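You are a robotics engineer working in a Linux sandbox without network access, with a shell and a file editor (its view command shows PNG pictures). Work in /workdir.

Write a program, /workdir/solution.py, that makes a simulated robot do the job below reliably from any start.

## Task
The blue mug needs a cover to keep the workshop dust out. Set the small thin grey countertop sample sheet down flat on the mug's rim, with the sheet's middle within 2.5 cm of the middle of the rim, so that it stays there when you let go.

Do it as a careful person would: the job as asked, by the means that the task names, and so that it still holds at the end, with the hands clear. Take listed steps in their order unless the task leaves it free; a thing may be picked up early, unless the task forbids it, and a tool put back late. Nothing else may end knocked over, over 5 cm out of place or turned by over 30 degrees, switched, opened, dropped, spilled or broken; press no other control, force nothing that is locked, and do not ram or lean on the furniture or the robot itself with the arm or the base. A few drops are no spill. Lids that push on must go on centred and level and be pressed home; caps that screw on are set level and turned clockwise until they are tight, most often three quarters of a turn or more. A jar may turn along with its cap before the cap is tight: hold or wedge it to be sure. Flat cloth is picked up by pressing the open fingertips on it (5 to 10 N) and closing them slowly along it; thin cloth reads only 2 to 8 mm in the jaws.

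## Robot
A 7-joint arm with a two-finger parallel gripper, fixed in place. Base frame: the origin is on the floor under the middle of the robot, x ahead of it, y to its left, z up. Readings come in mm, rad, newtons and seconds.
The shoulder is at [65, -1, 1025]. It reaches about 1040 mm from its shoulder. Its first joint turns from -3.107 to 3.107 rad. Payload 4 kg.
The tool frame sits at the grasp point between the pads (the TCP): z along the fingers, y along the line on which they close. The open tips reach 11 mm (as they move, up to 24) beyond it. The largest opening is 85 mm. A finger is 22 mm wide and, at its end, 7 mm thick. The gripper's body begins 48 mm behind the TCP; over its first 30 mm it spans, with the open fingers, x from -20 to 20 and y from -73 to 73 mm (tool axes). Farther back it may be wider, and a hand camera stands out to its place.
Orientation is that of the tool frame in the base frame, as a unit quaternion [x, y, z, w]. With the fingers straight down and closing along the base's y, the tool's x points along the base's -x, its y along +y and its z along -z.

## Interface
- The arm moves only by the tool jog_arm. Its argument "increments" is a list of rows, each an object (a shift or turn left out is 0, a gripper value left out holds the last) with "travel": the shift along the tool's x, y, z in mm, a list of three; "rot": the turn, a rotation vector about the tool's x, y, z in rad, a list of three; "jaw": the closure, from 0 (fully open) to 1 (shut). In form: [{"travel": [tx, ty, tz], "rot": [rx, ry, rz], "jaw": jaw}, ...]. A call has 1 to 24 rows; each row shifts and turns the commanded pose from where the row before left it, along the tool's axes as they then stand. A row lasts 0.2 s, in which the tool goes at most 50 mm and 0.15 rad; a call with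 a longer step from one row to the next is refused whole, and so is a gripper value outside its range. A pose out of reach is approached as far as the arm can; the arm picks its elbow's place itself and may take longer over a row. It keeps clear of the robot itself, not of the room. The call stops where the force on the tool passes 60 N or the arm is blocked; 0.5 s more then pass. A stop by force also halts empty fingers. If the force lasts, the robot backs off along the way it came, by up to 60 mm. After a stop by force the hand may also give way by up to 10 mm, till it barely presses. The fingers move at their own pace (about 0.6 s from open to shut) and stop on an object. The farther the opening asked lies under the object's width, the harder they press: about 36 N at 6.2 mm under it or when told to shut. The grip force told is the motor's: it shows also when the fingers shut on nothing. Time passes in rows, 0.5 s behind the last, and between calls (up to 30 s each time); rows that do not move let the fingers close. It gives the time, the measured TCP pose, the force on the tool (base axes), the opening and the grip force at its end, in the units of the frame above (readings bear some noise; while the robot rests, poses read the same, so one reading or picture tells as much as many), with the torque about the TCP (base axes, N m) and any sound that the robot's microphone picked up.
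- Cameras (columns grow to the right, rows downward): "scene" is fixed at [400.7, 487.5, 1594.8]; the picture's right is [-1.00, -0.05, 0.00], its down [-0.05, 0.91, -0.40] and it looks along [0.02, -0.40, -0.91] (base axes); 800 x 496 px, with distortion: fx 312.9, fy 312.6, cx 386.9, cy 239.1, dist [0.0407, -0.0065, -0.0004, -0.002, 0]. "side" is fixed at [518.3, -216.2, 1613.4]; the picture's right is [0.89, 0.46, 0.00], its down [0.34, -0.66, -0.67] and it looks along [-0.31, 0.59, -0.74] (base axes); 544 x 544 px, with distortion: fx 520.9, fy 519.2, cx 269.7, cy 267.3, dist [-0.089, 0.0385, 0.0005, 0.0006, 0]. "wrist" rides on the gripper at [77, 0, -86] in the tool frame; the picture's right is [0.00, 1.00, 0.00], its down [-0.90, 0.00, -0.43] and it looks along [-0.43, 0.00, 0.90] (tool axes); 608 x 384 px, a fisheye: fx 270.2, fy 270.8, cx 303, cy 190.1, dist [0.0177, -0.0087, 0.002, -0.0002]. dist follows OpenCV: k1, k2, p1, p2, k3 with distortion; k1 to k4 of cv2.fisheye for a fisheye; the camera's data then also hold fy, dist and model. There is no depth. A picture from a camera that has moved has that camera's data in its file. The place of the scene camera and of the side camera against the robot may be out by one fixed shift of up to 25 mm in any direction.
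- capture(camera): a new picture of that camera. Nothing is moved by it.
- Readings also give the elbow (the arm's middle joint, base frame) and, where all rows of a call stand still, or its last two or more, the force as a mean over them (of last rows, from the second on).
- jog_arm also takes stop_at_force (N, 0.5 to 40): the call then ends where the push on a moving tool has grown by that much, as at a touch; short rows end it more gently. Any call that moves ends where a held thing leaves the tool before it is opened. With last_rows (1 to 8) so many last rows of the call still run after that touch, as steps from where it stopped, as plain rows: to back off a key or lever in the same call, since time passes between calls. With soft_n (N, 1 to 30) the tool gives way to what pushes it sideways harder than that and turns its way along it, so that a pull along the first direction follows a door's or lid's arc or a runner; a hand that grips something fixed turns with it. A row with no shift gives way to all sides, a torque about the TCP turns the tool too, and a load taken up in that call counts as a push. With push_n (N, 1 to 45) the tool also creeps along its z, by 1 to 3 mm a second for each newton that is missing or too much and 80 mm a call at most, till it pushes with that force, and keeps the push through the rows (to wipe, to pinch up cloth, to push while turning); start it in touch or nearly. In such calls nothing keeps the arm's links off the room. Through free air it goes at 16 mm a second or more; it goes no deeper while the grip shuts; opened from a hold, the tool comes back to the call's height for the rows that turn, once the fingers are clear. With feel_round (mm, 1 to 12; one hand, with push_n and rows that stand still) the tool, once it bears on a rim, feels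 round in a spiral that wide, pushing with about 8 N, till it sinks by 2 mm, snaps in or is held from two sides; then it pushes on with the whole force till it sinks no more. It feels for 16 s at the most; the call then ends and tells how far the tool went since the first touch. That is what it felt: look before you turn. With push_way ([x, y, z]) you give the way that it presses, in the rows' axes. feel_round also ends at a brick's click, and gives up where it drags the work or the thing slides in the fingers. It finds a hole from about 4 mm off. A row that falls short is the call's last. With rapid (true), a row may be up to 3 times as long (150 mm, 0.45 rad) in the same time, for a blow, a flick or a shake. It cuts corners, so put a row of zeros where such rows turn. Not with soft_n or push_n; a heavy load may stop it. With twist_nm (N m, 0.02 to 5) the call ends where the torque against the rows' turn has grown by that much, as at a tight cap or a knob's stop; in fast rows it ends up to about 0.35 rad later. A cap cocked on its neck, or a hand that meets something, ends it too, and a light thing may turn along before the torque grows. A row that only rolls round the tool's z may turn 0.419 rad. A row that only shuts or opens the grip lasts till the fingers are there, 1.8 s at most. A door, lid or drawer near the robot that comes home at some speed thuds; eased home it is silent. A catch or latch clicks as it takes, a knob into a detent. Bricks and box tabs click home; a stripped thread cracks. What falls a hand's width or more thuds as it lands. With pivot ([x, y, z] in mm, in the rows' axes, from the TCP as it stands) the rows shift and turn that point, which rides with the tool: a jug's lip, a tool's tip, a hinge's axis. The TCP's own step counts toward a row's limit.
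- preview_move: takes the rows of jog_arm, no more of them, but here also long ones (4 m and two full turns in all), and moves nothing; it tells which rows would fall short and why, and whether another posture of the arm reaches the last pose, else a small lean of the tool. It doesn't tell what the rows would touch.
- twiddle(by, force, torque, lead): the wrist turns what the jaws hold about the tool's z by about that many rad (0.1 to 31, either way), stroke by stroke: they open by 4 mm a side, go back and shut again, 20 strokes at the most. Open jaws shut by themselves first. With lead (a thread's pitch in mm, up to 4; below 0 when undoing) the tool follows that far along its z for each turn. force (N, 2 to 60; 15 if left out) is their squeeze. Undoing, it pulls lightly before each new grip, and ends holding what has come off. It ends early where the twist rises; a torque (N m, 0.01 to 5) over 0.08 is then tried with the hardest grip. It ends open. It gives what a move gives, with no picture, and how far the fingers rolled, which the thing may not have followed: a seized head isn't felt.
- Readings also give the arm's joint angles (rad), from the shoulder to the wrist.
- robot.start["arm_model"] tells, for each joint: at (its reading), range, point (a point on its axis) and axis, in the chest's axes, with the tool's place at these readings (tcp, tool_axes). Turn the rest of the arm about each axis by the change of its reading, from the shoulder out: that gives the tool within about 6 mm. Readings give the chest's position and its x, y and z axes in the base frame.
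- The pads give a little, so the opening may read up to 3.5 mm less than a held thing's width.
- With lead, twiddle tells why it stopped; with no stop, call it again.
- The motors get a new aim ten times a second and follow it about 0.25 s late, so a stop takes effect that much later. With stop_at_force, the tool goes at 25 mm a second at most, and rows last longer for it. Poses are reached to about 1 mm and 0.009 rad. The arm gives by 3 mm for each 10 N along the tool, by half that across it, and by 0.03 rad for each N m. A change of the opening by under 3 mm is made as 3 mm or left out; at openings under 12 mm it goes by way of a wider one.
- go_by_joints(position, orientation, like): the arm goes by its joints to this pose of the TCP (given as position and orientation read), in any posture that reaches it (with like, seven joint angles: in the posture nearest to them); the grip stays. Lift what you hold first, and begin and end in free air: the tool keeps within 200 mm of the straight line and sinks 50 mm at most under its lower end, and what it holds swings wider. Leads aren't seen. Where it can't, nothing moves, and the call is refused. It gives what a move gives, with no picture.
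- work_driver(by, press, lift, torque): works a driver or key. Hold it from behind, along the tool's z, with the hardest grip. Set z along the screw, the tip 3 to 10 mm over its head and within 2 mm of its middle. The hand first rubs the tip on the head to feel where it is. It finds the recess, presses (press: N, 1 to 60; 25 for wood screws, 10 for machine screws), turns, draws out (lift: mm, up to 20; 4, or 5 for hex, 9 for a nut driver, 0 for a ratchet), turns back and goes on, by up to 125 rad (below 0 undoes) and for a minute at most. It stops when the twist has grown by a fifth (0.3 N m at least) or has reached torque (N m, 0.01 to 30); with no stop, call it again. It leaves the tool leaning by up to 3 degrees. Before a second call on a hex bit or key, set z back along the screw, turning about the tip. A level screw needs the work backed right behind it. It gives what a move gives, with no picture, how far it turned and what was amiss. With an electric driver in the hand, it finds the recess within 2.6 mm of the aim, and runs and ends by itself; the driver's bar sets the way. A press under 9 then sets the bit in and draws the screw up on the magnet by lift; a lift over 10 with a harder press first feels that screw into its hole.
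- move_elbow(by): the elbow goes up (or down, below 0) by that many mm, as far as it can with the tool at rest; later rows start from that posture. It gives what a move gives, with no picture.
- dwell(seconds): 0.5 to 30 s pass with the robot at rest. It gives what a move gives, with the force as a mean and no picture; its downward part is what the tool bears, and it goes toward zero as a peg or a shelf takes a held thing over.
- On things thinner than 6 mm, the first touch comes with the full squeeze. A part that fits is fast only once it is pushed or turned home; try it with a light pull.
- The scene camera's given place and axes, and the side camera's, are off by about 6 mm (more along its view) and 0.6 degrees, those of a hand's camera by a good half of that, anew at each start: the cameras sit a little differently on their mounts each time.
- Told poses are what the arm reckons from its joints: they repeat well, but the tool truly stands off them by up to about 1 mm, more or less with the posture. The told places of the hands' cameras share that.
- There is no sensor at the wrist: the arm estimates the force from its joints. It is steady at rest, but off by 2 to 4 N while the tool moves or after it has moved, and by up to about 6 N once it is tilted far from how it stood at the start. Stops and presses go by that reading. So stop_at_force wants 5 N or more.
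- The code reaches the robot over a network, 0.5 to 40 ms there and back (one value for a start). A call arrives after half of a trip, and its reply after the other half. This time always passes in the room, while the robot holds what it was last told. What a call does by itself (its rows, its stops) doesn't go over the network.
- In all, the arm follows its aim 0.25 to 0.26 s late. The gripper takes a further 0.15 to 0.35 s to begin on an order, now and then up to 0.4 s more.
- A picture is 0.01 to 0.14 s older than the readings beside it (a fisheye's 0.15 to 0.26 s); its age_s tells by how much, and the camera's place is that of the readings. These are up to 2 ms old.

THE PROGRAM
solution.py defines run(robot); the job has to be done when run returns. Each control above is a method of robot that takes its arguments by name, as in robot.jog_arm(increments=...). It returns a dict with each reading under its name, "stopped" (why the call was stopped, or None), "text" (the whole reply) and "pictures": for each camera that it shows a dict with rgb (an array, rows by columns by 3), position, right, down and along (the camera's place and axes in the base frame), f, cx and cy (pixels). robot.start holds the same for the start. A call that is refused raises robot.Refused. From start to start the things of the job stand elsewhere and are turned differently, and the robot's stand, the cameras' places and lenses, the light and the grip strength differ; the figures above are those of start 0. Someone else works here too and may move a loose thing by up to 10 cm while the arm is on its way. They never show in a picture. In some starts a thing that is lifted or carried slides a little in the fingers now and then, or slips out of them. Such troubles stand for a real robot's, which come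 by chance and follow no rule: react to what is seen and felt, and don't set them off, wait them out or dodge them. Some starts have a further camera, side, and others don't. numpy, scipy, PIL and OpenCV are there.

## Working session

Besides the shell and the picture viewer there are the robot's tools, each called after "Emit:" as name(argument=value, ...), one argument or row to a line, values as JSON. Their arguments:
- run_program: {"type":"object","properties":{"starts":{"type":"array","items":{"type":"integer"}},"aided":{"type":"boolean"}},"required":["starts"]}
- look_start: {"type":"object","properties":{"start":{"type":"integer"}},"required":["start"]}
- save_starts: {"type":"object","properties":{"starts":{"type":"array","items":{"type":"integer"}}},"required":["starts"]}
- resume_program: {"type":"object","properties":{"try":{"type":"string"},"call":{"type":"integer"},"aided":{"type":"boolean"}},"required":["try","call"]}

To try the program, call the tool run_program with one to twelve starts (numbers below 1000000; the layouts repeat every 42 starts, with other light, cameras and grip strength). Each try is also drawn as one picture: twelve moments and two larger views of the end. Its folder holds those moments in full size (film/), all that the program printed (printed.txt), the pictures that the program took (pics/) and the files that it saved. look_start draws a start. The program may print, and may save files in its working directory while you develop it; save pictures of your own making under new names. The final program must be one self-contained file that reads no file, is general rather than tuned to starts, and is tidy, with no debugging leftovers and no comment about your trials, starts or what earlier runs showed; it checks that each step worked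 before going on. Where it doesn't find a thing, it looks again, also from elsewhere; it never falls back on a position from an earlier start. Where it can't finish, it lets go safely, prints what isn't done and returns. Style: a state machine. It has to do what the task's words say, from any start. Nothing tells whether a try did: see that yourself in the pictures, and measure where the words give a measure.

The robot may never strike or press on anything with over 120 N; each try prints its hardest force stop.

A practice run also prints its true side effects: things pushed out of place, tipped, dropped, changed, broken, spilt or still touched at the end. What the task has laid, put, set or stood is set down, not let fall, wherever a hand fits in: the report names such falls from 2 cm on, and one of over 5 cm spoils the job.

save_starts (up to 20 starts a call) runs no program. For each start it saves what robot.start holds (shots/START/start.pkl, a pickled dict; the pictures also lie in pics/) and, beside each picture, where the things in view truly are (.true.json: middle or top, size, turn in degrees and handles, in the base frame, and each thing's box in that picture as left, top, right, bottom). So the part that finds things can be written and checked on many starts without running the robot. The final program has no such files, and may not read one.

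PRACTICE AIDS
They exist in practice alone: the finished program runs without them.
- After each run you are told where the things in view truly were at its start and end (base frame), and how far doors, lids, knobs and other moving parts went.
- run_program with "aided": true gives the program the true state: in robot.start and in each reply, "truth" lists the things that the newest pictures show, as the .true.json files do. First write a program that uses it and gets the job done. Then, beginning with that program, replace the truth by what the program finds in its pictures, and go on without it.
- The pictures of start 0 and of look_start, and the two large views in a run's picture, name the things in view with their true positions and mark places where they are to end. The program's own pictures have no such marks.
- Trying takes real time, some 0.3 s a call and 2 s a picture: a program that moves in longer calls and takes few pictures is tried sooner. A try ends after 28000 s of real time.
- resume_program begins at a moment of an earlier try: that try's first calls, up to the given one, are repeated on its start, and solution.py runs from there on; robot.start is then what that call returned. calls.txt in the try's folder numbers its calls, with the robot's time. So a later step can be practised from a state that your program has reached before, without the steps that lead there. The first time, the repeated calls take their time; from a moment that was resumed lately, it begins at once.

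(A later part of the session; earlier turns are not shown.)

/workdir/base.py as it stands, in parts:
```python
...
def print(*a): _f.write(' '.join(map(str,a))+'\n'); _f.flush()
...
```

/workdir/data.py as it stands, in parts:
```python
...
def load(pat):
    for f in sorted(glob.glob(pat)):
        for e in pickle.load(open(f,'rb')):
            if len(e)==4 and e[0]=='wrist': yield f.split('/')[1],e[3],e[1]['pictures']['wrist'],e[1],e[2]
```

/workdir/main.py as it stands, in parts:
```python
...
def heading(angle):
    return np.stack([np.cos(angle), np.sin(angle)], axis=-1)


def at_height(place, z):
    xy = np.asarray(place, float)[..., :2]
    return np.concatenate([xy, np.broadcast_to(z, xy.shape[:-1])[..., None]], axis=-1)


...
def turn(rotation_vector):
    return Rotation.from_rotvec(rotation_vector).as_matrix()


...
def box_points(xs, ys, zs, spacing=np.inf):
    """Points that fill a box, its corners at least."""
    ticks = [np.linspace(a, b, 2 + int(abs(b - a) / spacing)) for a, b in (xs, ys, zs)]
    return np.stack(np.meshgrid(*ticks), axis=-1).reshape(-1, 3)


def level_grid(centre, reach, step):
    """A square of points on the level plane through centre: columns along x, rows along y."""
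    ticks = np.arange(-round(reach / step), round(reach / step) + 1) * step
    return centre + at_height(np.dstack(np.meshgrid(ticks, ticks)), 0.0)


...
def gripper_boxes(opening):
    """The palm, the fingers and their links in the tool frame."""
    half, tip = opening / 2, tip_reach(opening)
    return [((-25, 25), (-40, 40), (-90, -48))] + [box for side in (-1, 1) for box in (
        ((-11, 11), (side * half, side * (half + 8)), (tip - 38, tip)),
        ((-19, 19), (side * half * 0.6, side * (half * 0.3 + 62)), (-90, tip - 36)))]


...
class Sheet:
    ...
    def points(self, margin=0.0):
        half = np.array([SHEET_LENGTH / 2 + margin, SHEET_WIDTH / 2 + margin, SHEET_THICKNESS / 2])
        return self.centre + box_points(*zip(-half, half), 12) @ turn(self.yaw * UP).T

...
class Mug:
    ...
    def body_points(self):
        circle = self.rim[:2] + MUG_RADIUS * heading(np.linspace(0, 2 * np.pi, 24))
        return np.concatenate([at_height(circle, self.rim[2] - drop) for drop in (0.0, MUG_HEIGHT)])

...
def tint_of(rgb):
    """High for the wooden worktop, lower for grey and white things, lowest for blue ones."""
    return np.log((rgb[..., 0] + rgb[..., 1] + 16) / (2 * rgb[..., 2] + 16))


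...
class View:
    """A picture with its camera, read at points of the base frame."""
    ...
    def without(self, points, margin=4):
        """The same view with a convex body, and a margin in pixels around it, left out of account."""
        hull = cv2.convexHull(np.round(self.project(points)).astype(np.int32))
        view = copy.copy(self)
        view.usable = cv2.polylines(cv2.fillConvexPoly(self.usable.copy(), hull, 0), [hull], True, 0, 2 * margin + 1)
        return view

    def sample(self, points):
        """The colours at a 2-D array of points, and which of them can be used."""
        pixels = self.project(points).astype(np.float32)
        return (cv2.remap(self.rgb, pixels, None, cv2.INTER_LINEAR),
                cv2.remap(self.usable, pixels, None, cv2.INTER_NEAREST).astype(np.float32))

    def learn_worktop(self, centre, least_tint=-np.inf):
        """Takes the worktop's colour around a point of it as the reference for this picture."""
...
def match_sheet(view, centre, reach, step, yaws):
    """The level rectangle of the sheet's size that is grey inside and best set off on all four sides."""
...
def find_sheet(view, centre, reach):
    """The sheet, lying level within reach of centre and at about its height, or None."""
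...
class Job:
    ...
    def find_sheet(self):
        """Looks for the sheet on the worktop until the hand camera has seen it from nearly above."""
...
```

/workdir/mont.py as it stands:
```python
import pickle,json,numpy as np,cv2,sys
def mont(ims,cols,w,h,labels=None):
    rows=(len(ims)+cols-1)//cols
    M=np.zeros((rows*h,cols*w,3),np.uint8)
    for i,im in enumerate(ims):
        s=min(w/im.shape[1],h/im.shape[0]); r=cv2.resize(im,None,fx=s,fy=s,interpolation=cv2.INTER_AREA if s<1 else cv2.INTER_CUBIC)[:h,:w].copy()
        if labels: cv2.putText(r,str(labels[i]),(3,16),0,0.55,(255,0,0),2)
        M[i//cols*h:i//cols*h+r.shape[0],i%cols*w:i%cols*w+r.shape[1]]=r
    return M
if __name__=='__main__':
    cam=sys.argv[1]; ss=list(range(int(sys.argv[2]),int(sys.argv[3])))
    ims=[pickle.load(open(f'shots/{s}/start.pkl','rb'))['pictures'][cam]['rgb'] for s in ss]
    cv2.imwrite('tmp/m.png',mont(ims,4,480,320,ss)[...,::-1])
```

```bash
cd /workdir && cat dev.py | head -120; ls runs | tail -30; cat mk.sh lg2.sh
```

```text
# ---- development harness (not part of the final program)
import pickle as _pk, traceback as _tb, time as _time
_f = open('log.txt', 'w'); _LOG = []; _CTX = {'state': '', 'job': None, 'T': {}, 'n': 0}
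def _p(*a): _f.write(' '.join(map(str, a)) + '\n'); _f.flush()
def _r(x, n=1): return np.round(np.asarray(x, float), n).tolist()
def _rimof(m): return np.array(m['centre'][:2]) - 19 * heading(np.radians(m['yaw']))
class _Proxy:
    def __init__(s, r): s.r = r; s.start = r.start; s.Refused = r.Refused; s.last = r.start; s.truth(r.start)
    def truth(s, rep):
        for t in rep.get('truth') or []:
            n = t['name'][:3]
            if n not in ('cou', 'mug'): continue
            o = _CTX['T'].get(n); held = s.last['gripper_force'] > 3 and s.last['width'] > 49
            if n == 'cou' and held:
                R = Rotation.from_quat(s.last['orientation']).as_matrix()
                _p('   INHAND', _r(R.T @ (np.array(t['centre']) - s.last['position'])), 'tilt', t['tilt'], t['foot_top_z'])
            elif o and np.abs(np.array(o['centre']) - t['centre']).max() > 2: _p('   CHANGE', n, o['centre'], o['yaw'], '->', t['centre'], t['yaw'], 'tilt', t['tilt'])
            _CTX['T'][n] = t
    def __getattr__(s, name):
        def f(**k):
            _CTX['n'] += 1
            try: rep = getattr(s.r, name)(**k)
            except s.r.Refused as e: _p('  ', name, 'REFUSED', str(e)[:150]); raise
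            if name == 'capture':
                _p('   #%d capture' % _CTX['n'], k['camera']); s.truth(rep)
                _LOG.append((k['camera'], rep, {a: b for a, b in s.last.items() if a != 'pictures'}, _CTX['state']))
            else:
                s.last = rep
                if name != 'dwell' or rep['stopped']:
                    _p('   #%d' % _CTX['n'], name, len(k.get('increments', [])), {a: b for a, b in k.items() if a in ('stop_at_force', 'push_n')} or '', 't', rep['time_s'], 'p', rep['position'], 'F', rep['contact_force'], 'w', rep['width'], 'gf', rep['gripper_force'], 'j', _r(rep['joint angles'], 2), 'STOP ' + rep['stopped'][:50] if rep['stopped'] else '')
            return rep
        return f
def _wrap_state(name):
    m = getattr(Job, name)
    def g(self):
        _CTX['state'] = name; _p('STATE', name)
        try: return m(self)
        except Exception as e: _p('   EXC', type(e).__name__, [x.name + ':' + str(x.lineno) for x in _tb.extract_tb(e.__traceback__)][1:4]); raise
        finally:
            T = _CTX['T']; out = '   est top %s %s' % (self.seen_top and _r(self.seen_top), self.felt_top and _r(self.felt_top))
            if self.mug: out += ' mug %s n %d' % (_r(self.mug.rim), len(self.mug.handles))
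            if self.mug and 'mug' in T: out += ' err %s herr %s' % (_r(self.mug.rim[:2] - _rimof(T['mug'])), _r(np.sort(np.degrees(wrap(self.mug.handles - np.radians(T['mug']['yaw']))))[[0, -1]], 0))
            if self.sheet: out += ' sheet %s %.0f' % (_r(self.sheet.centre), np.degrees(self.sheet.yaw))
            if self.grip_plan: out += ' grip %.0f %.0f %.0f' % (np.degrees(self.grip_plan.yaw), np.degrees(self.grip_plan.pitch), self.grip_plan.ahead)
            _p(out)
    setattr(Job, name, g)
for _s in State:
    if hasattr(Job, _s.name.lower()): _wrap_state(_s.name.lower())
_ms, _mr, _wh = match_sheet, match_rim, worktop_height
_fs = find_sheet
def find_sheet(view, centre, reach, *a, **k):
    global SHEET_MATCH
    keep = SHEET_MATCH; SHEET_MATCH = -9
    try: s = _fs(view, centre, reach, *a, **k)
    finally: SHEET_MATCH = keep
    _p('     sheet', _r(s.centre), '%.1f' % np.degrees(s.yaw), 'score %.2f' % s.score, 'reach', reach, {a: _r(b, 2) for a, b in vars(s).items() if a not in ('centre', 'yaw', 'score')} or '')
    return s if s.score >= SHEET_MATCH else None
def match_rim(view, centre, reach, step, *a):
    r = _mr(view, centre, reach, step, *a)
    if step < 1: _p('     rim', _r(r[0]), 'score %.2f' % r[1], a)
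    return r
_fh = find_hold
def find_hold(view, hand, holds):
    global HOLD_MATCH
    keep = HOLD_MATCH; sc = 0
    for HOLD_MATCH in (0.5, 0.4, 0.3, keep):
        h = _fh(view, hand, holds)
        if h: sc = HOLD_MATCH; break
    HOLD_MATCH = keep
    _p('     hold', h and (_r(h.middle), _r(np.degrees(h.pitch))), 'score>', sc)
    return h
def run(robot):
    global print
    print = _p
    t0 = _time.process_time(); px = _Proxy(robot)
    try: job = _CTX['job'] = Job(px); _hook(job, px); job.run()
    except Exception: _p(_tb.format_exc()); raise
    finally:
        T = _CTX['T']
        if 'cou' in T and 'mug' in T: _p('FINAL', _r(np.array(T['cou']['centre']) - np.r_[_rimof(T['mug']), 0]), 'tilt', T['cou']['tilt'])
        _p('END t', px.last['time_s'], 'cpu %.1f' % (_time.process_time() - t0))
        _pk.dump(_LOG, open('log.pkl', 'wb'))
def _hook(job, px): pass
017_start33
017_start34
017_start35
017_start36
017_start37
017_start38
017_start40
017_start41
017_start43
017_start44
017_start45
017_start46
018_start35
018_start41
018_start44
018_start47
018_start48
018_start49
018_start50
018_start51
018_start52
018_start53
019_start54
019_start55
019_start56
019_start57
019_start58
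019_start59
019_start62
019_start74
#!/bin/bash
cd /workdir; cat main.py dev.py $1 > solution.py; python3 -c "import ast;ast.parse(open('solution.py').read())"
#!/bin/bash
# one-line summary per run
for d in "$@"; do echo "${d#runs/}: $(grep -E 'STATE|EXC|REFUSED|Traceback|provoked' $d/log.txt | awk '/STATE/{printf "%s ",$2} /EXC/{printf "<%s> ",$2} /REFUSED/{printf "<REF> "} /Traceback/{printf "<TB> "} /provoked/{printf "<P%s> ",$5}' | sed 's/find_mug find_sheet/F/g; s/approach/A/g; s/grip/G/g; s/carry/C/g; s/set_down/S/g; s/recover/R/g; s/check/K/g; s/find_mug/M/g') | $(grep -c 'CHANGE mug' $d/log.txt)m $(grep -E 'FINAL|Not done' $d/log.txt | tr '\n' ' ' | sed 's/the sheet is not set on the middle of the mug.s rim//')"; done | cut -c1-330
```

```bash
cd /workdir && sed -n 1,60p runs/019_start74/log.txt
```

```text
   provoked a b c blind
STATE find_mug
   #1 go_by_joints 0  t 8.5 p [521.5, 73.5, 1128.8] F [-0.5, 0.3, 0.7] w 85.2 gf 0.0 j [0.28, 0.06, 0.06, 1.62, 0.11, 1.03, -0.27] 
   #3 capture wrist
   #4 jog_arm 5  t 11.8 p [518.8, -86.5, 1128.0] F [-0.7, -0.3, 1.5] w 85.2 gf 0.2 j [-0.01, 0.06, 0.26, 1.62, -0.15, 1.04, 0.31] 
   #6 capture wrist
   #7 jog_arm 3  t 14.9 p [520.1, -8.1, 1100.6] F [-0.4, -0.2, 0.2] w 85.2 gf 0.0 j [0.13, 0.04, 0.16, 1.73, -0.02, 0.92, 0.02] 
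   #9 capture wrist
     rim [46.9, -513.8, 980.9] score 0.00 (True,)
   #10 jog_arm 6  t 17.9 p [719.8, -10.9, 1099.8] F [-0.9, -0.8, 0.8] w 85.2 gf 0.0 j [0.04, 0.54, 0.12, 1.05, -0.08, 1.12, 0.04] 
   #12 capture wrist
     rim [247.5, -517.3, 980.9] score 0.00 (True,)
   #13 jog_arm 10  t 21.7 p [465.7, 214.2, 1101.0] F [0.0, -0.5, 1.4] w 85.2 gf 0.1 j [0.36, 0.05, -0.13, 1.72, 0.01, 0.93, -0.0] 
   #15 capture wrist
     rim [230.6, 433.6, 980.9] score 0.29 (True,)
   #16 jog_arm 6  t 25.3 p [643.2, 308.2, 1102.1] F [-0.5, -0.3, 0.1] w 85.2 gf 0.0 j [0.43, 0.54, -0.11, 1.04, 0.08, 1.12, -0.04] 
   #18 capture wrist
     rim [167.0, -182.0, 980.9] score 0.00 (True,)
   #19 jog_arm 17  t 30.4 p [459.6, -226.6, 1100.9] F [0.2, 0.4, -0.6] w 85.2 gf 0.0 j [-0.18, 0.04, 0.35, 1.74, -0.03, 0.93, 0.04] 
   #21 capture wrist
     rim [279.7, -427.0, 980.9] score 0.23 (True,)
   #22 go_by_joints 0  t 34.2 p [634.2, -326.0, 1101.2] F [0.1, 0.9, -0.1] w 85.2 gf 0.1 j [-0.51, 0.54, 0.02, 1.04, -0.01, 1.12, 0.01] 
   #24 capture wrist
     rim [449.2, -573.9, 980.9] score 0.06 (True,)
   #25 jog_arm 23  t 40.7 p [314.1, 383.9, 1099.4] F [-0.3, -0.5, 0.5] w 85.2 gf 0.0 j [0.18, 0.12, -0.89, 1.7, 0.16, 0.94, -0.13] 
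   #26 jog_arm 1  t 42.1 p [314.8, 383.8, 1100.2] F [-0.7, -0.2, 0.9] w 85.2 gf 0.0 j [0.17, 0.11, -0.89, 1.7, 0.13, 0.93, -0.11] 
   #28 capture wrist
     rim [171.0, 489.7, 980.9] score 0.80 (True,)
   est top 885.9 None mug [171.0, 489.7, 980.9] n 4 err [0.2, 3.1] herr [1.0, 16.0]
STATE find_sheet
   #29 go_by_joints 0  t 47.1 p [161.2, 449.3, 1100.9] F [-0.9, -1.2, 1.2] w 85.2 gf 0.0 j [1.29, 0.05, -0.06, 1.72, 0.0, 0.93, -0.0] 
   #31 capture wrist
     rim [167.4, 488.8, 980.9] score 0.82 (True,)
     sheet [379.7, 617.1, 893.9] 62.0 score 0.33 reach 400 
   #32 jog_arm 8  t 50.7 p [371.2, 599.2, 1102.2] F [-0.8, -0.7, 1.0] w 85.2 gf 0.1 j [1.16, 0.58, 0.16, 0.97, -0.11, 1.16, 0.07] 
   #34 capture wrist
     rim [-137.1, 184.3, 980.9] score 0.00 (True,)
     sheet [384.4, 621.9, 889.9] 62.0 score 0.30 reach 400 
   est top 885.9 None mug [167.4, 488.8, 980.9] n 2 err [-3.4, 2.2] herr [1.0, 6.0] sheet [384.4, 621.9, 889.9] 62
STATE approach
   #35 jog_arm 1  t 53.2 p [370.7, 598.7, 1101.9] F [-0.3, -0.7, 1.6] w 78.0 gf 0.0 j [1.16, 0.58, 0.16, 0.98, -0.11, 1.15, 0.07] 
   #36 jog_arm 3  t 54.3 p [376.1, 605.0, 1056.3] F [-0.3, -0.5, 0.4] w 78.4 gf 0.1 j [1.13, 0.86, 0.16, 0.52, -0.13, 1.59, 0.03] 
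   #38 capture wrist
     rim [0.2, 229.8, 980.9] score 0.00 (True,)
     sheet [384.9, 621.1, 889.9] 62.0 score 0.32 reach 130 
   #39 jog_arm 4 {'stop_at_force': 9.0} t 61.1 p [375.2, 602.8, 933.1] F [0.2, 0.2, 1.5] w 78.0 gf 0.0 j [1.12, 1.05, 0.14, 0.48, -0.13, 1.61, 0.03] 
   #41 capture wrist
     rim [0.1, 227.9, 982.9] score 0.00 (True,)
     sheet [385.4, 582.0, 873.9] 151.4 score 0.22 reach 130 
   est top 887.9 None mug [167.4, 488.8, 980.9] n 2 err [-3.4, 2.2] herr [1.0, 6.0] sheet [384.9, 621.1, 889.9] 62
STATE recover
   #42 jog_arm 1  t 63.1 p [375.1, 602.9, 933.4] F [0.3, 0.3, 1.4] w 78.0 gf 0.1 j [1.12, 1.05, 0.14, 0.48, -0.13, 1.61, 0.03] 
   #43 jog_arm 5  t 64.7 p [375.4, 603.3, 1057.1] F [1.3, -0.1, 0.8] w 78.0 gf 0.0 j [1.12, 0.86, 0.13, 0.51, -0.11, 1.6, 0.03] 
   #44 jog_arm 1  t 65.6 p [375.2, 603.3, 1057.9] F [1.2, 0.5, 0.3] w 85.2 gf 0.1 j [1.12, 0.86, 0.13, 0.5, -0.11, 1.61, 0.03] 
   est top 887.9 None mug [167.4, 488.8, 980.9] n 2 err [-3.4, 2.2] herr [1.0, 6.0] sheet [384.9, 621.1, 889.9] 62
STATE find_mug
   #45 jog_arm 8  t 67.8 p [162.1, 469.1, 1103.0] F [-0.2, 0.5, 1.5] w 85.2 gf 0.1 j [1.38, 0.1, 0.03, 1.67, -0.0, 0.94, 0.0] 
   #47 capture wrist
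     rim [167.2, 489.1, 982.9] score 0.81 (True,)
   est top 887.9 None mug [167.2, 489.1, 982.9] n 1 err [-3.6, 2.5] herr [1.0, 1.0] sheet [384.9, 621.1, 889.9] 62
```

```bash
cd /workdir && cat > scoredist.py <<'E'
import glob,re,pickle,numpy as np
rows=[]
for d in sorted(glob.glob('runs/01[3-9]_*')):
    st=''
    try: L=open(d+'/log.txt').read().split('\n')
    except: continue
    cam=''
    for l in L:
        if l.startswith('STATE'): st=l.split()[1]
        m=re.match(r'\s+sheet \[(.*?)\] (\S+) score (\S+) reach (\d+)',l)
        if m:
            c=[float(x) for x in m[1].split(',')]
            rows.append((d,st,int(m[4]),float(m[3]),c))
import collections
by=collections.defaultdict(list)
for r in rows: by[(r[1],r[2])].append(r)
for k,v in by.items():
    s=np.array([r[3] for r in v])
    print(k,len(v),np.histogram(s,bins=[-9,.1,.2,.28,.35,.42,.5,.55,.6,.7,1])[0])
for r in rows:
    if r[2] in(400,130) and .25<r[3]<.55: print(r)
E
python3 scoredist.py
```

```text
('find_sheet', 750) 392 [  0  20  13  24  14  10  19  18  77 197]
('find_sheet', 400) 163 [  0  12   2   9   4   1   5   0   5 125]
('approach', 130) 278 [  0   0   8   6   6  11   6   8   6 227]
('grip', 130) 113 [ 0  0  0  0  9  4  8  4 13 75]
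('carry', 30) 46 [ 0  0  5  4  6  3  1  5 15  7]
('set_down', 30) 85 [ 0  0  1 13 31 35  3  2  0  0]
('check', 60) 74 [ 0  0  2 11  7 47  3  0  4  0]
('drag', 130) 25 [ 0  0  0  0  0  1  0  0  0 24]
('find_mug', 60) 61 [35 12  3  0  1  4  2  0  4  0]
('approach', 60) 6 [0 0 0 0 0 5 1 0 0 0]
('runs/013_start0', 'approach', 130, 0.53, [485.4, 110.4, 898.1])
('runs/013_start0', 'grip', 130, 0.46, [485.4, 110.4, 898.1])
('runs/013_start28', 'approach', 130, 0.54, [475.8, 45.4, 892.9])
('runs/013_start28', 'grip', 130, 0.51, [475.8, 45.4, 892.9])
('runs/013_start3', 'approach', 130, 0.36, [420.1, 461.1, 892.6])
('runs/013_start32', 'find_sheet', 400, 0.51, [555.9, -6.0, 898.2])
('runs/013_start32', 'approach', 130, 0.33, [563.0, 81.6, 896.2])
('runs/013_start39', 'find_sheet', 400, 0.41, [142.8, 382.1, 897.4])
('runs/013_start39', 'approach', 130, 0.54, [144.5, 382.4, 899.4])
('runs/013_start39', 'grip', 130, 0.5, [143.9, 383.0, 899.4])
('runs/013_start5', 'approach', 130, 0.45, [413.1, 259.4, 880.0])
('runs/013_start6', 'approach', 130, 0.36, [637.6, 353.5, 895.9])
('runs/013_start6', 'grip', 130, 0.49, [594.0, 432.0, 889.9])
('runs/013_start7', 'grip', 130, 0.48, [753.9, 153.1, 892.5])
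('runs/014_start10', 'approach', 130, 0.26, [470.9, 429.2, 906.8])
('runs/014_start6', 'grip', 130, 0.37, [646.5, 314.9, 895.9])
('runs/015_start21', 'approach', 130, 0.33, [460.7, 397.3, 902.8])
('runs/015_start22', 'find_sheet', 400, 0.48, [612.0, 57.8, 899.1])
('runs/015_start22', 'drag', 130, 0.48, [612.3, 57.8, 899.1])
('runs/015_start24', 'approach', 130, 0.38, [560.7, 110.3, 893.4])
('runs/015_start26', 'find_sheet', 400, 0.38, [370.0, 236.0, 892.2])
('runs/015_start29', 'grip', 130, 0.37, [602.6, 161.0, 897.5])
('runs/015_start30', 'approach', 130, 0.36, [428.1, 312.6, 893.5])
('runs/015_start31', 'find_sheet', 400, 0.5, [405.6, 200.4, 889.0])
('runs/016_start29', 'approach', 130, 0.53, [681.1, 180.7, 893.5])
('runs/016_start30', 'approach', 130, 0.3, [386.7, 303.4, 897.0])
('runs/016_start31', 'find_sheet', 400, 0.51, [405.8, 200.1, 889.0])
('runs/016_start31', 'grip', 130, 0.54, [402.4, 200.5, 889.0])
('runs/016_start72', 'approach', 130, 0.38, [321.8, 412.0, 883.9])
('runs/016_start72', 'grip', 130, 0.37, [318.5, 414.3, 883.9])
('runs/017_start35', 'find_sheet', 400, 0.37, [371.3, 224.0, 891.4])
('runs/017_start35', 'grip', 130, 0.53, [371.9, 225.6, 891.4])
('runs/017_start36', 'approach', 130, 0.47, [394.5, 258.7, 875.7])
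('runs/017_start37', 'approach', 130, 0.47, [253.4, 500.7, 994.1])
('runs/017_start37', 'grip', 130, 0.39, [253.1, 500.5, 996.1])
('runs/017_start41', 'approach', 130, 0.45, [490.7, 270.1, 997.7])
('runs/017_start41', 'approach', 130, 0.46, [490.8, 270.1, 999.7])
('runs/017_start41', 'grip', 130, 0.39, [490.8, 270.1, 997.7])
('runs/017_start46', 'grip', 130, 0.36, [295.5, 491.0, 892.7])
('runs/017_start46', 'grip', 130, 0.36, [291.3, 493.0, 892.7])
('runs/018_start35', 'find_sheet', 400, 0.36, [372.0, 223.5, 891.4])
('runs/018_start35', 'approach', 130, 0.54, [371.5, 225.4, 891.4])
('runs/018_start35', 'grip', 130, 0.52, [371.5, 225.4, 891.4])
('runs/018_start41', 'approach', 130, 0.44, [490.7, 271.2, 998.7])
('runs/018_start41', 'approach', 130, 0.45, [490.2, 270.9, 998.7])
('runs/018_start41', 'grip', 130, 0.41, [490.8, 271.3, 998.7])
('runs/018_start44', 'approach', 130, 0.46, [322.3, 379.2, 987.8])
('runs/018_start44', 'approach', 130, 0.46, [322.1, 379.1, 987.8])
('runs/018_start44', 'grip', 130, 0.47, [322.9, 379.2, 987.8])
('runs/018_start47', 'approach', 130, 0.52, [262.7, 467.1, 991.8])
('runs/018_start47', 'approach', 130, 0.47, [262.7, 466.7, 991.8])
('runs/018_start47', 'grip', 130, 0.36, [263.0, 466.0, 991.8])
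('runs/019_start55', 'grip', 130, 0.51, [410.9, 362.2, 890.5])
('runs/019_start55', 'grip', 130, 0.51, [420.6, 330.3, 890.5])
('runs/019_start55', 'grip', 130, 0.53, [417.9, 329.0, 890.5])
('runs/019_start57', 'find_sheet', 400, 0.33, [520.0, 257.0, 898.0])
('runs/019_start62', 'approach', 130, 0.47, [571.2, 136.7, 879.4])
('runs/019_start74', 'find_sheet', 400, 0.33, [379.7, 617.1, 893.9])
('runs/019_start74', 'find_sheet', 400, 0.3, [384.4, 621.9, 889.9])
('runs/019_start74', 'approach', 130, 0.32, [384.9, 621.1, 889.9])
('runs/019_start74', 'find_sheet', 400, 0.31, [379.8, 617.4, 893.9])
('runs/019_start74', 'find_sheet', 400, 0.29, [384.2, 621.7, 891.9])
('runs/019_start74', 'approach', 130, 0.33, [384.6, 620.7, 889.9])
('runs/019_start74', 'find_sheet', 400, 0.31, [384.9, 621.7, 891.9])
('runs/019_start74', 'approach', 130, 0.32, [384.4, 620.7, 887.9])
('runs/019_start74', 'find_sheet', 400, 0.29, [385.3, 622.2, 891.9])
('runs/019_start74', 'approach', 130, 0.35, [384.6, 621.0, 889.9])
('runs/019_start74', 'find_sheet', 400, 0.3, [379.7, 617.8, 893.9])
('runs/019_start74', 'find_sheet', 400, 0.34, [387.2, 622.1, 889.9])
('runs/019_start74', 'find_sheet', 400, 0.26, [384.7, 621.8, 891.9])
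('runs/019_start74', 'find_sheet', 400, 0.54, [555.5, 3.7, 893.9])
('runs/019_start74', 'find_sheet', 400, 0.54, [557.8, 1.0, 889.9])
```

```bash
cd /workdir && cat vr.py; for d in 015_start26 017_start35 013_start39 019_start57; do echo == $d; grep -E 'STATE|capture|sheet ' runs/$d/log.txt | grep -v est | head -24; done
```

```text
import sys,glob,cv2,os
from mont import mont
d=sys.argv[1]; pat=sys.argv[2] if len(sys.argv)>2 else 'wrist'
fs=sorted(glob.glob(f'{d}/pics/*{pat}*.png'))
if len(sys.argv)>3: fs=fs[int(sys.argv[3]):int(sys.argv[4])]
ims=[cv2.imread(f)[...,::-1] for f in fs]
cv2.imwrite('tmp/m.png',mont(ims,3,608,384,[os.path.basename(f) for f in fs])[...,::-1])
== 015_start26
STATE find_mug
   #1 capture scene
   #2 capture side
   #5 capture wrist
   #8 capture wrist
   #11 capture wrist
STATE find_sheet
     sheet [420.6, 357.4, 882.2] 10.0 score 0.25 reach 750 
     sheet [373.2, 236.8, 906.2] 135.3 score 0.53 reach 750 
     sheet [364.9, 243.5, 906.2] 136.0 score 0.42 reach 750 
   #15 capture wrist
     sheet [370.0, 236.0, 892.2] 134.0 score 0.38 reach 400 
STATE approach
   #19 capture wrist
     sheet [364.2, 226.6, 890.2] 135.3 score 0.65 reach 130 
   #23 capture wrist
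     sheet [455.5, 256.4, 888.2] 135.4 score 0.83 reach 130 
STATE approach
   #28 capture wrist
     sheet [456.0, 255.8, 888.2] 134.7 score 0.81 reach 130 
   #31 capture wrist
     sheet [456.0, 255.8, 888.2] 134.7 score 0.82 reach 130 
STATE grip
   #34 capture wrist
== 017_start35
STATE find_mug
   #1 capture scene
   #2 capture side
   #5 capture wrist
   #8 capture wrist
   #11 capture wrist
STATE find_sheet
     sheet [-146.0, 1016.3, 879.4] 67.3 score 0.16 reach 750 
     sheet [388.3, 214.1, 905.4] 135.4 score 0.33 reach 750 
     sheet [379.0, 224.2, 903.4] 135.3 score 0.34 reach 750 
   #15 capture wrist
     sheet [371.3, 224.0, 891.4] 134.7 score 0.37 reach 400 
STATE approach
   #19 capture wrist
     sheet [371.4, 225.0, 893.4] 134.7 score 0.68 reach 130 
   #22 capture wrist
     sheet [371.9, 225.6, 891.4] 134.7 score 0.55 reach 130 
STATE grip
   #26 capture wrist
     sheet [371.9, 225.6, 891.4] 135.3 score 0.53 reach 130 
   #29 capture wrist
STATE carry
   #35 capture wrist
STATE recover
== 013_start39
STATE find_mug
   #1 capture scene
   #2 capture side
   #5 capture wrist
   #8 capture wrist
   #11 capture wrist
STATE find_sheet
     sheet [384.7, 612.3, 901.4] 62.0 score 0.29 reach 750 
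     sheet [146.0, 369.2, 911.4] 134.7 score 0.62 reach 750 
     sheet [140.8, 380.1, 911.4] 135.3 score 0.69 reach 750 
   #14 capture wrist
     sheet [142.8, 382.1, 897.4] 135.3 score 0.41 reach 400 
STATE approach
   #18 capture wrist
     sheet [143.9, 383.0, 901.4] 134.7 score 0.73 reach 130 
   #21 capture wrist
     sheet [144.5, 382.4, 899.4] 134.6 score 0.54 reach 130 
STATE grip
   #25 capture wrist
     sheet [143.9, 383.0, 899.4] 135.3 score 0.50 reach 130 
   #28 capture wrist
STATE carry
   #34 capture wrist
     sheet [142.2, 382.4, 899.4] 135.3 score 0.67 reach 30 
== 019_start57
STATE find_mug
   #3 capture wrist
   #6 capture wrist
   #9 capture wrist
   #12 capture wrist
   #16 capture wrist
   #19 capture wrist
   #22 capture wrist
   #26 capture wrist
   #30 capture wrist
   #33 capture wrist
   #37 capture wrist
   #40 capture wrist
   #45 capture wrist
   #48 capture wrist
   #53 capture wrist
STATE find_sheet
   #56 capture wrist
     sheet [612.0, 180.4, 896.0] 135.3 score 0.71 reach 400 
   #60 capture wrist
     sheet [614.3, 181.5, 898.0] 135.3 score 0.79 reach 400 
STATE approach
   #64 capture wrist
     sheet [620.8, 177.7, 898.0] 135.3 score 0.82 reach 130 
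```

```bash
cd /workdir && python3 - <<'E'
import pickle,cv2,numpy as np
from mont import mont
ims=[];names=[]
for d in ['015_start26','017_start35','013_start39','019_start74','015_start22','015_start31']:
    L=pickle.load(open(f'runs/{d}/log.pkl','rb'))
    c=[x for x in L if x[3]=='find_sheet' and x[0]=='wrist']
    x=c[1] if d.endswith('74') else c[0]
    ims.append(x[1]['pictures']['wrist']['rgb']);names.append(d)
cv2.imwrite('tmp/m.png',mont(ims,3,608,384,names)[...,::-1])
E
```

```text
(no output)
```

View /workdir/tmp/m.png

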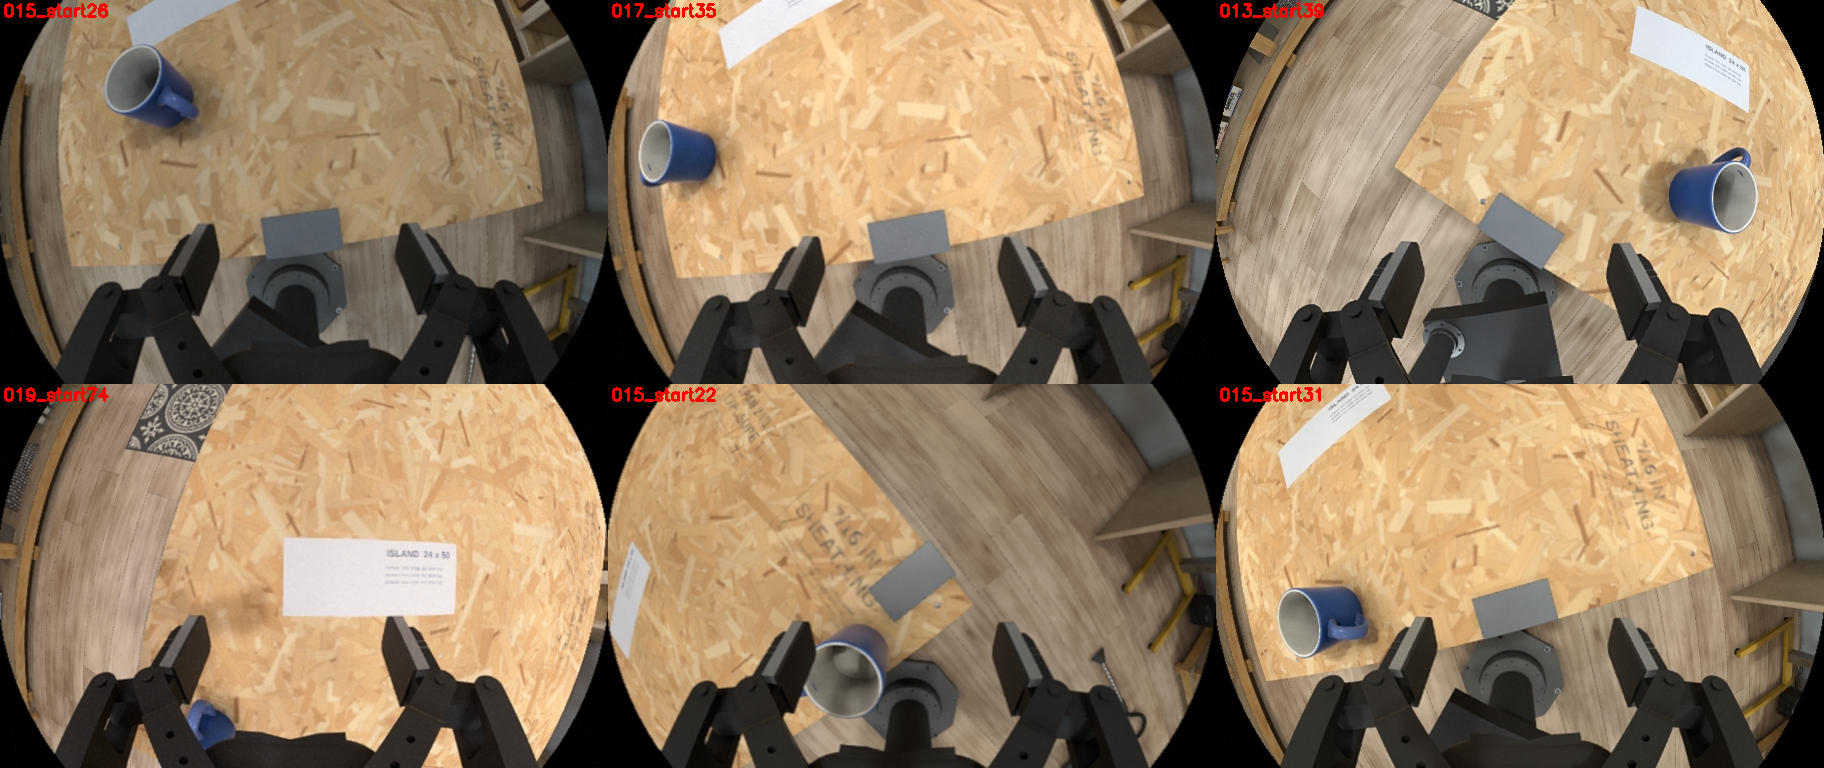

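```bash
cd /workdir && cat > bright_ev.py <<'E'
import pickle,glob,numpy as np,cv2
import main as M
out=[]
for d in sorted(glob.glob('runs/01[3-9]_*')):
    try: L=pickle.load(open(d+'/log.pkl','rb'))
    except Exception as e: continue
    for i,(cam,rep,last,st) in enumerate(L):
        T={t['name'][:3]:t for t in rep.get('truth') or []}
        if 'cou' not in T: continue
        pic=rep['pictures'][cam]; v=M.View(pic)
        if cam=='wrist':
            pos=np.array(last['position']);ax=M.Rotation.from_quat(last['orientation']).as_matrix()
            for box in M.gripper_boxes(last['width']): v=v.without(pos+M.box_points(*box,20)@ax.T)
        s=T['cou']; c=np.array(s['centre'],float)
        top=c[2]-2-(95 if c[2]>950 else 0)
        if last['gripper_force']>3 and last['width']>49: continue
        v.learn_worktop(M.at_height(v.origin if cam=='wrist' else c,top))
        rgbw,us=v.sample(M.level_grid(M.at_height(v.origin if cam=='wrist' else c,top),250,6))
        col=rgbw[us>0]
        if len(col)<200: continue
        t=M.tint_of(col); wood=np.median(col[t>=np.percentile(t,90)-0.1,1])
        pts=c+M.box_points((-30,30),(-12,12),(2,2),4)@M.turn(np.radians(s['yaw'])*M.UP).T
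        rgb,u=v.sample(pts[None])
        sg=np.median(rgb[u>0][:,1]) if u.mean()>.5 else np.nan
        pg=np.nan
        for k,p in T.items():
            if k not in('cou','mug'):
                pp=np.array(p['centre'],float)+M.box_points((-15,15),(-15,15),(0,0),4)
                rgb,u=v.sample(pp[None])
                if u.mean()>.9: pg=np.median(rgb[u>0][:,1]); nm=p['name']
        out.append((d,i,cam,st,c[2]>950,wood,sg,pg))
pickle.dump(out,open('tmp/bright.pkl','wb'))
print({t['name'] for t in rep.get('truth')})
E
python3 bright_ev.py; python3 - <<'E'
import pickle,numpy as np,collections
o=pickle.load(open('/workdir/tmp/bright.pkl','rb'))
by=collections.defaultdict(list)
for r in o: by[(r[2],r[3],bool(r[4]))].append(r)
for k,v in sorted(by.items()):
    s=np.array([r[6]/r[5] for r in v]);p=np.array([r[7]/r[5] for r in v])
    s=s[~np.isnan(s)];p=p[~np.isnan(p)]
    f=lambda a: np.round(np.percentile(a,[0,5,50,95,100]),2) if len(a) else None
    print(k,len(s),f(s),len(p),f(p))
E
```

```text
{'cut list', 'mug', 'countertop sample'}
('scene', 'find_mug', False) 130 [0.24 0.54 0.71 0.93 1.09] 58 [0.88 1.03 1.31 1.36 1.38]
('scene', 'find_mug', True) 11 [0.35 0.44 0.74 0.93 0.94] 11 [1.25 1.26 1.31 1.35 1.36]
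('side', 'find_mug', False) 129 [0.48 0.63 0.7  0.86 0.95] 36 [0.16 0.73 1.28 1.32 1.33]
('side', 'find_mug', True) 11 [0.52 0.59 0.71 0.87 0.94] 5 [1.29 1.29 1.34 1.36 1.37]
('wrist', 'approach', False) 254 [0.43 0.49 0.71 0.87 0.94] 75 [0.73 1.   1.25 1.33 1.36]
('wrist', 'approach', True) 10 [0.56 0.57 0.68 0.71 0.71] 0 None
('wrist', 'check', True) 74 [0.51 0.58 0.69 0.77 0.82] 25 [1.01 1.16 1.27 1.33 1.34]
('wrist', 'drag', False) 25 [0.61 0.62 0.75 0.81 0.82] 22 [1.02 1.21 1.25 1.28 1.29]
('wrist', 'find_mug', False) 200 [0.52 0.64 0.76 0.97 1.04] 202 [0.98 1.08 1.26 1.32 1.36]
('wrist', 'find_mug', True) 11 [0.7  0.71 0.75 0.78 0.78] 9 [1.21 1.23 1.27 1.32 1.33]
('wrist', 'find_sheet', False) 141 [0.6  0.67 0.75 0.81 0.93] 104 [0.95 1.18 1.25 1.31 1.33]
('wrist', 'grip', False) 107 [0.38 0.42 0.54 0.66 0.75] 10 [0.47 0.51 0.73 1.08 1.1 ]
('wrist', 'grip', True) 5 [0.51 0.52 0.6  0.64 0.64] 0 None
```

```bash
cd /workdir && cat > bright_ev2.py <<'E'
import pickle,glob,numpy as np,json
import main as M
rows=[]
for k in range(60):
    S=pickle.load(open(f'shots/{k}/start.pkl','rb'))
    for cam,pic in S['pictures'].items():
        f=glob.glob(f'shots/{k}/pics/*{cam}*.true.json')
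        if not f: continue
        J=json.load(open(f[0])); J=J['things'] if isinstance(J,dict) and 'things' in J else J
        T={t['name'][:3]:t for t in J}
        if 'cou' not in T: continue
        s=T['cou'];c=np.array(s['centre'],float)
        v=M.View(pic); ctr=M.at_height(v.origin if cam=='wrist' else c,c[2]-2)
        rgbw,us=v.sample(M.level_grid(ctr,250,6)); col=rgbw[us>0]
        if len(col)<200: continue
        t=M.tint_of(col); wood=np.median(col[t>=np.percentile(t,90)-0.1,1])
        pts=c+M.box_points((-30,30),(-12,12),(2,2),4)@M.turn(np.radians(s['yaw'])*M.UP).T
        rgb,u=v.sample(pts[None])
        if u.mean()>.5: rows.append((np.median(rgb[u>0][:,1])/wood,wood,k,cam))
rows.sort(reverse=True)
for r in rows[:12]: print(r)
o=pickle.load(open('tmp/bright.pkl','rb'))
o=sorted([r for r in o if not np.isnan(r[6])],key=lambda r:-r[6]/r[5])
for r in o[:12]: print(r[:5],round(r[5]),round(r[6]/r[5],2),round(r[7]/r[5],2))
E
python3 bright_ev2.py
```

```text
(np.float32(1.3544884), np.float32(101.97293), 10, 'wrist')
(np.float32(1.2751848), np.float32(98.22917), 24, 'wrist')
(np.float32(1.215828), np.float32(103.05588), 1, 'wrist')
(np.float32(1.2119321), np.float32(98.64086), 50, 'wrist')
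(np.float32(1.1712002), np.float32(102.6821), 57, 'wrist')
(np.float32(1.1700388), np.float32(110.5503), 30, 'wrist')
(np.float32(1.0584705), np.float32(132.8257), 25, 'wrist')
(np.float32(1.0519003), np.float32(125.993996), 9, 'wrist')
(np.float32(1.0255849), np.float32(228.58247), 5, 'wrist')
(np.float32(1.0244606), np.float32(144.70813), 33, 'wrist')
(np.float32(1.0067847), np.float32(174.96217), 25, 'scene')
(np.float32(0.9500136), np.float32(170.36728), 39, 'side')
('runs/017_start38', 18, 'scene', 'find_mug', np.False_) 154 1.09 1.3
('runs/013_start10', 2, 'wrist', 'find_mug', np.False_) 193 1.04 nan
('runs/014_start10', 2, 'wrist', 'find_mug', np.False_) 193 1.04 nan
('runs/016_start10', 2, 'wrist', 'find_mug', np.False_) 193 1.04 nan
('runs/017_start43', 4, 'wrist', 'find_mug', np.False_) 197 1.03 1.21
('runs/018_start53', 11, 'scene', 'find_mug', np.False_) 121 1.03 1.36
('runs/019_start57', 4, 'wrist', 'find_mug', np.False_) 197 1.01 1.27
('runs/015_start25', 0, 'scene', 'find_mug', np.False_) 175 1.01 nan
('runs/017_start46', 11, 'scene', 'find_mug', np.False_) 143 1.0 1.36
('runs/017_start46', 19, 'scene', 'find_mug', np.False_) 144 1.0 1.36
('runs/014_start6', 9, 'wrist', 'find_mug', np.False_) 178 0.99 1.27
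('runs/019_start54', 4, 'wrist', 'find_mug', np.False_) 214 0.98 nan
```

```bash
cd /workdir && cat > bright_ev3.py <<'E'
import pickle,glob,numpy as np,sys
import main as M
M.SHEET_MATCH=-9
out=[]
ds=sorted(glob.glob('runs/01[5-9]_*'))[int(sys.argv[1])::2]
for d in ds:
    try: L=pickle.load(open(d+'/log.pkl','rb'))
    except Exception as e: continue
    n=0; mug=None
    for i,(cam,rep,last,st) in enumerate(L):
        T={t['name'][:3]:t for t in rep.get('truth') or []}
        mug=T.get('mug',mug)
        if st not in('find_sheet','find_mug') or mug is None: continue
        n+=1
        if n>6: break
        pic=rep['pictures'][cam]; v=M.View(pic)
        if cam=='wrist':
            pos=np.array(last['position']);ax=M.Rotation.from_quat(last['orientation']).as_matrix()
            for box in M.gripper_boxes(last['width']): v=v.without(pos+M.box_points(*box,20)@ax.T)
        top=mug['centre'][2]-47.5
        rim=M.at_height(np.array(mug['centre'][:2])-19*M.heading(np.radians(mug['yaw'])),top+95)
        ctr=M.at_height(v.origin if cam=='wrist' else rim,top)
        v.learn_worktop(ctr); v=v.without(M.Mug(rim,M.ALL_ROUND).body_points(),2)
        w0=v.white_level
        rgbw,us=v.sample(M.level_grid(ctr,250,6)); col=rgbw[us>0]
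        if len(col)<200: continue
        t=M.tint_of(col); wood=np.median(col[t>=np.percentile(t,90)-0.1,1])
        res=[]
        for f in (1.3,1.12):
            v.white_level=min(f*wood,240)
            tr=np.nan; vv=v
            if 'cou' in T and T['cou']['centre'][2]<950:
                s=M.Sheet(np.array(T['cou']['centre'],float),np.radians(T['cou']['yaw']))
                tr=M.find_sheet(v,s.centre,25).score; vv=v.without(s.points(15),3)
            fs=M.match_sheet(vv,ctr+2*M.UP,400,3.0,np.radians(np.arange(0,180,6)))
            fs=M.find_sheet(vv,fs.centre,10)
            res+=[tr,fs.score]
        out.append((d,i,cam,st,*res,fs.centre.round()))
pickle.dump(out,open(f'tmp/bright3_{sys.argv[1]}.pkl','wb'))
E
(OMP_NUM_THREADS=1 timeout 560 python3 bright_ev3.py 0 & OMP_NUM_THREADS=1 timeout 560 python3 bright_ev3.py 1; wait); python3 - <<'E'
import pickle,numpy as np
o=sum([pickle.load(open(f'/workdir/tmp/bright3_{i}.pkl','rb')) for i in (0,1)],[])
for cam in('wrist','scene','side'):
    a=np.array([r[4:8] for r in o if r[2]==cam],float)
    print(cam,len(a))
    for j,n in enumerate(['true1.3','false1.3','true1.12','false1.12']): print('  ',n,np.nanpercentile(a[:,j],[0,2,10,50,90,98,100]).round(2))
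    print('  worst drop',np.nanmin(a[:,2]-a[:,0]))
for r in sorted(o,key=lambda r:-r[7])[:10]: print(r)
E
```

```text
wrist 216
   true1.3 [0.   0.   0.02 0.7  0.78 0.79 0.8 ]
   false1.3 [0.03 0.05 0.09 0.18 0.32 0.34 0.34]
   true1.12 [0.   0.   0.02 0.7  0.78 0.79 0.8 ]
   false1.12 [0.03 0.04 0.06 0.15 0.21 0.27 0.34]
  worst drop -0.0005059093236923218
scene 48
   true1.3 [0.33 0.33 0.53 0.68 0.75 0.78 0.78]
   false1.3 [0.08 0.09 0.1  0.15 0.19 0.26 0.26]
   true1.12 [0.33 0.33 0.53 0.69 0.75 0.78 0.78]
   false1.12 [0.08 0.08 0.09 0.13 0.17 0.18 0.19]
  worst drop 0.0
side 47
   true1.3 [0.34 0.34 0.38 0.74 0.78 0.78 0.81]
   false1.3 [0.08 0.12 0.14 0.17 0.25 0.32 0.36]
   true1.12 [0.34 0.34 0.38 0.75 0.78 0.78 0.81]
   false1.12 [0.05 0.07 0.1  0.15 0.17 0.18 0.2 ]
  worst drop 0.0
('runs/015_start19', 4, 'wrist', 'find_mug', 0.7404380440711975, 0.3449161946773529, 0.7407910823822021, 0.3449544906616211, array([217., 762., 878.]))
('runs/016_start19', 4, 'wrist', 'find_mug', 0.7396501898765564, 0.3403438627719879, 0.7399702072143555, 0.34036996960639954, array([216., 764., 876.]))
('runs/015_start20', 4, 'wrist', 'find_mug', 0.022147469222545624, 0.2883617877960205, 0.022147469222545624, 0.2883617877960205, array([197., 418., 904.]))
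('runs/016_start23', 5, 'wrist', 'find_sheet', 0.7835807800292969, 0.2896691560745239, 0.7835807800292969, 0.28780126571655273, array([238., 864., 878.]))
('runs/016_start20', 4, 'wrist', 'find_mug', 0.022632207721471786, 0.27435097098350525, 0.022632207721471786, 0.27435097098350525, array([197., 417., 898.]))
('runs/019_start59', 5, 'wrist', 'find_sheet', 0.7755821943283081, 0.2687099874019623, 0.7755822539329529, 0.2687099874019623, array([105., 343., 878.]))
('runs/017_start38', 2, 'wrist', 'find_mug', 0.0, 0.2646431028842926, 0.0, 0.2646431028842926, array([ 90., 376., 906.]))
('runs/016_start72', 2, 'wrist', 'find_mug', 0.021337084472179413, 0.25364893674850464, 0.021337084472179413, 0.25364893674850464, array([125., 475., 880.]))
('runs/015_start26', 4, 'wrist', 'find_mug', 0.0, 0.25063884258270264, 0.0, 0.25063884258270264, array([420., 359., 884.]))
('runs/017_start36', 4, 'wrist', 'find_mug', 0.25427961349487305, 0.3134588897228241, 0.2558933198451996, 0.2490691840648651, array([166., 801., 874.]))
```

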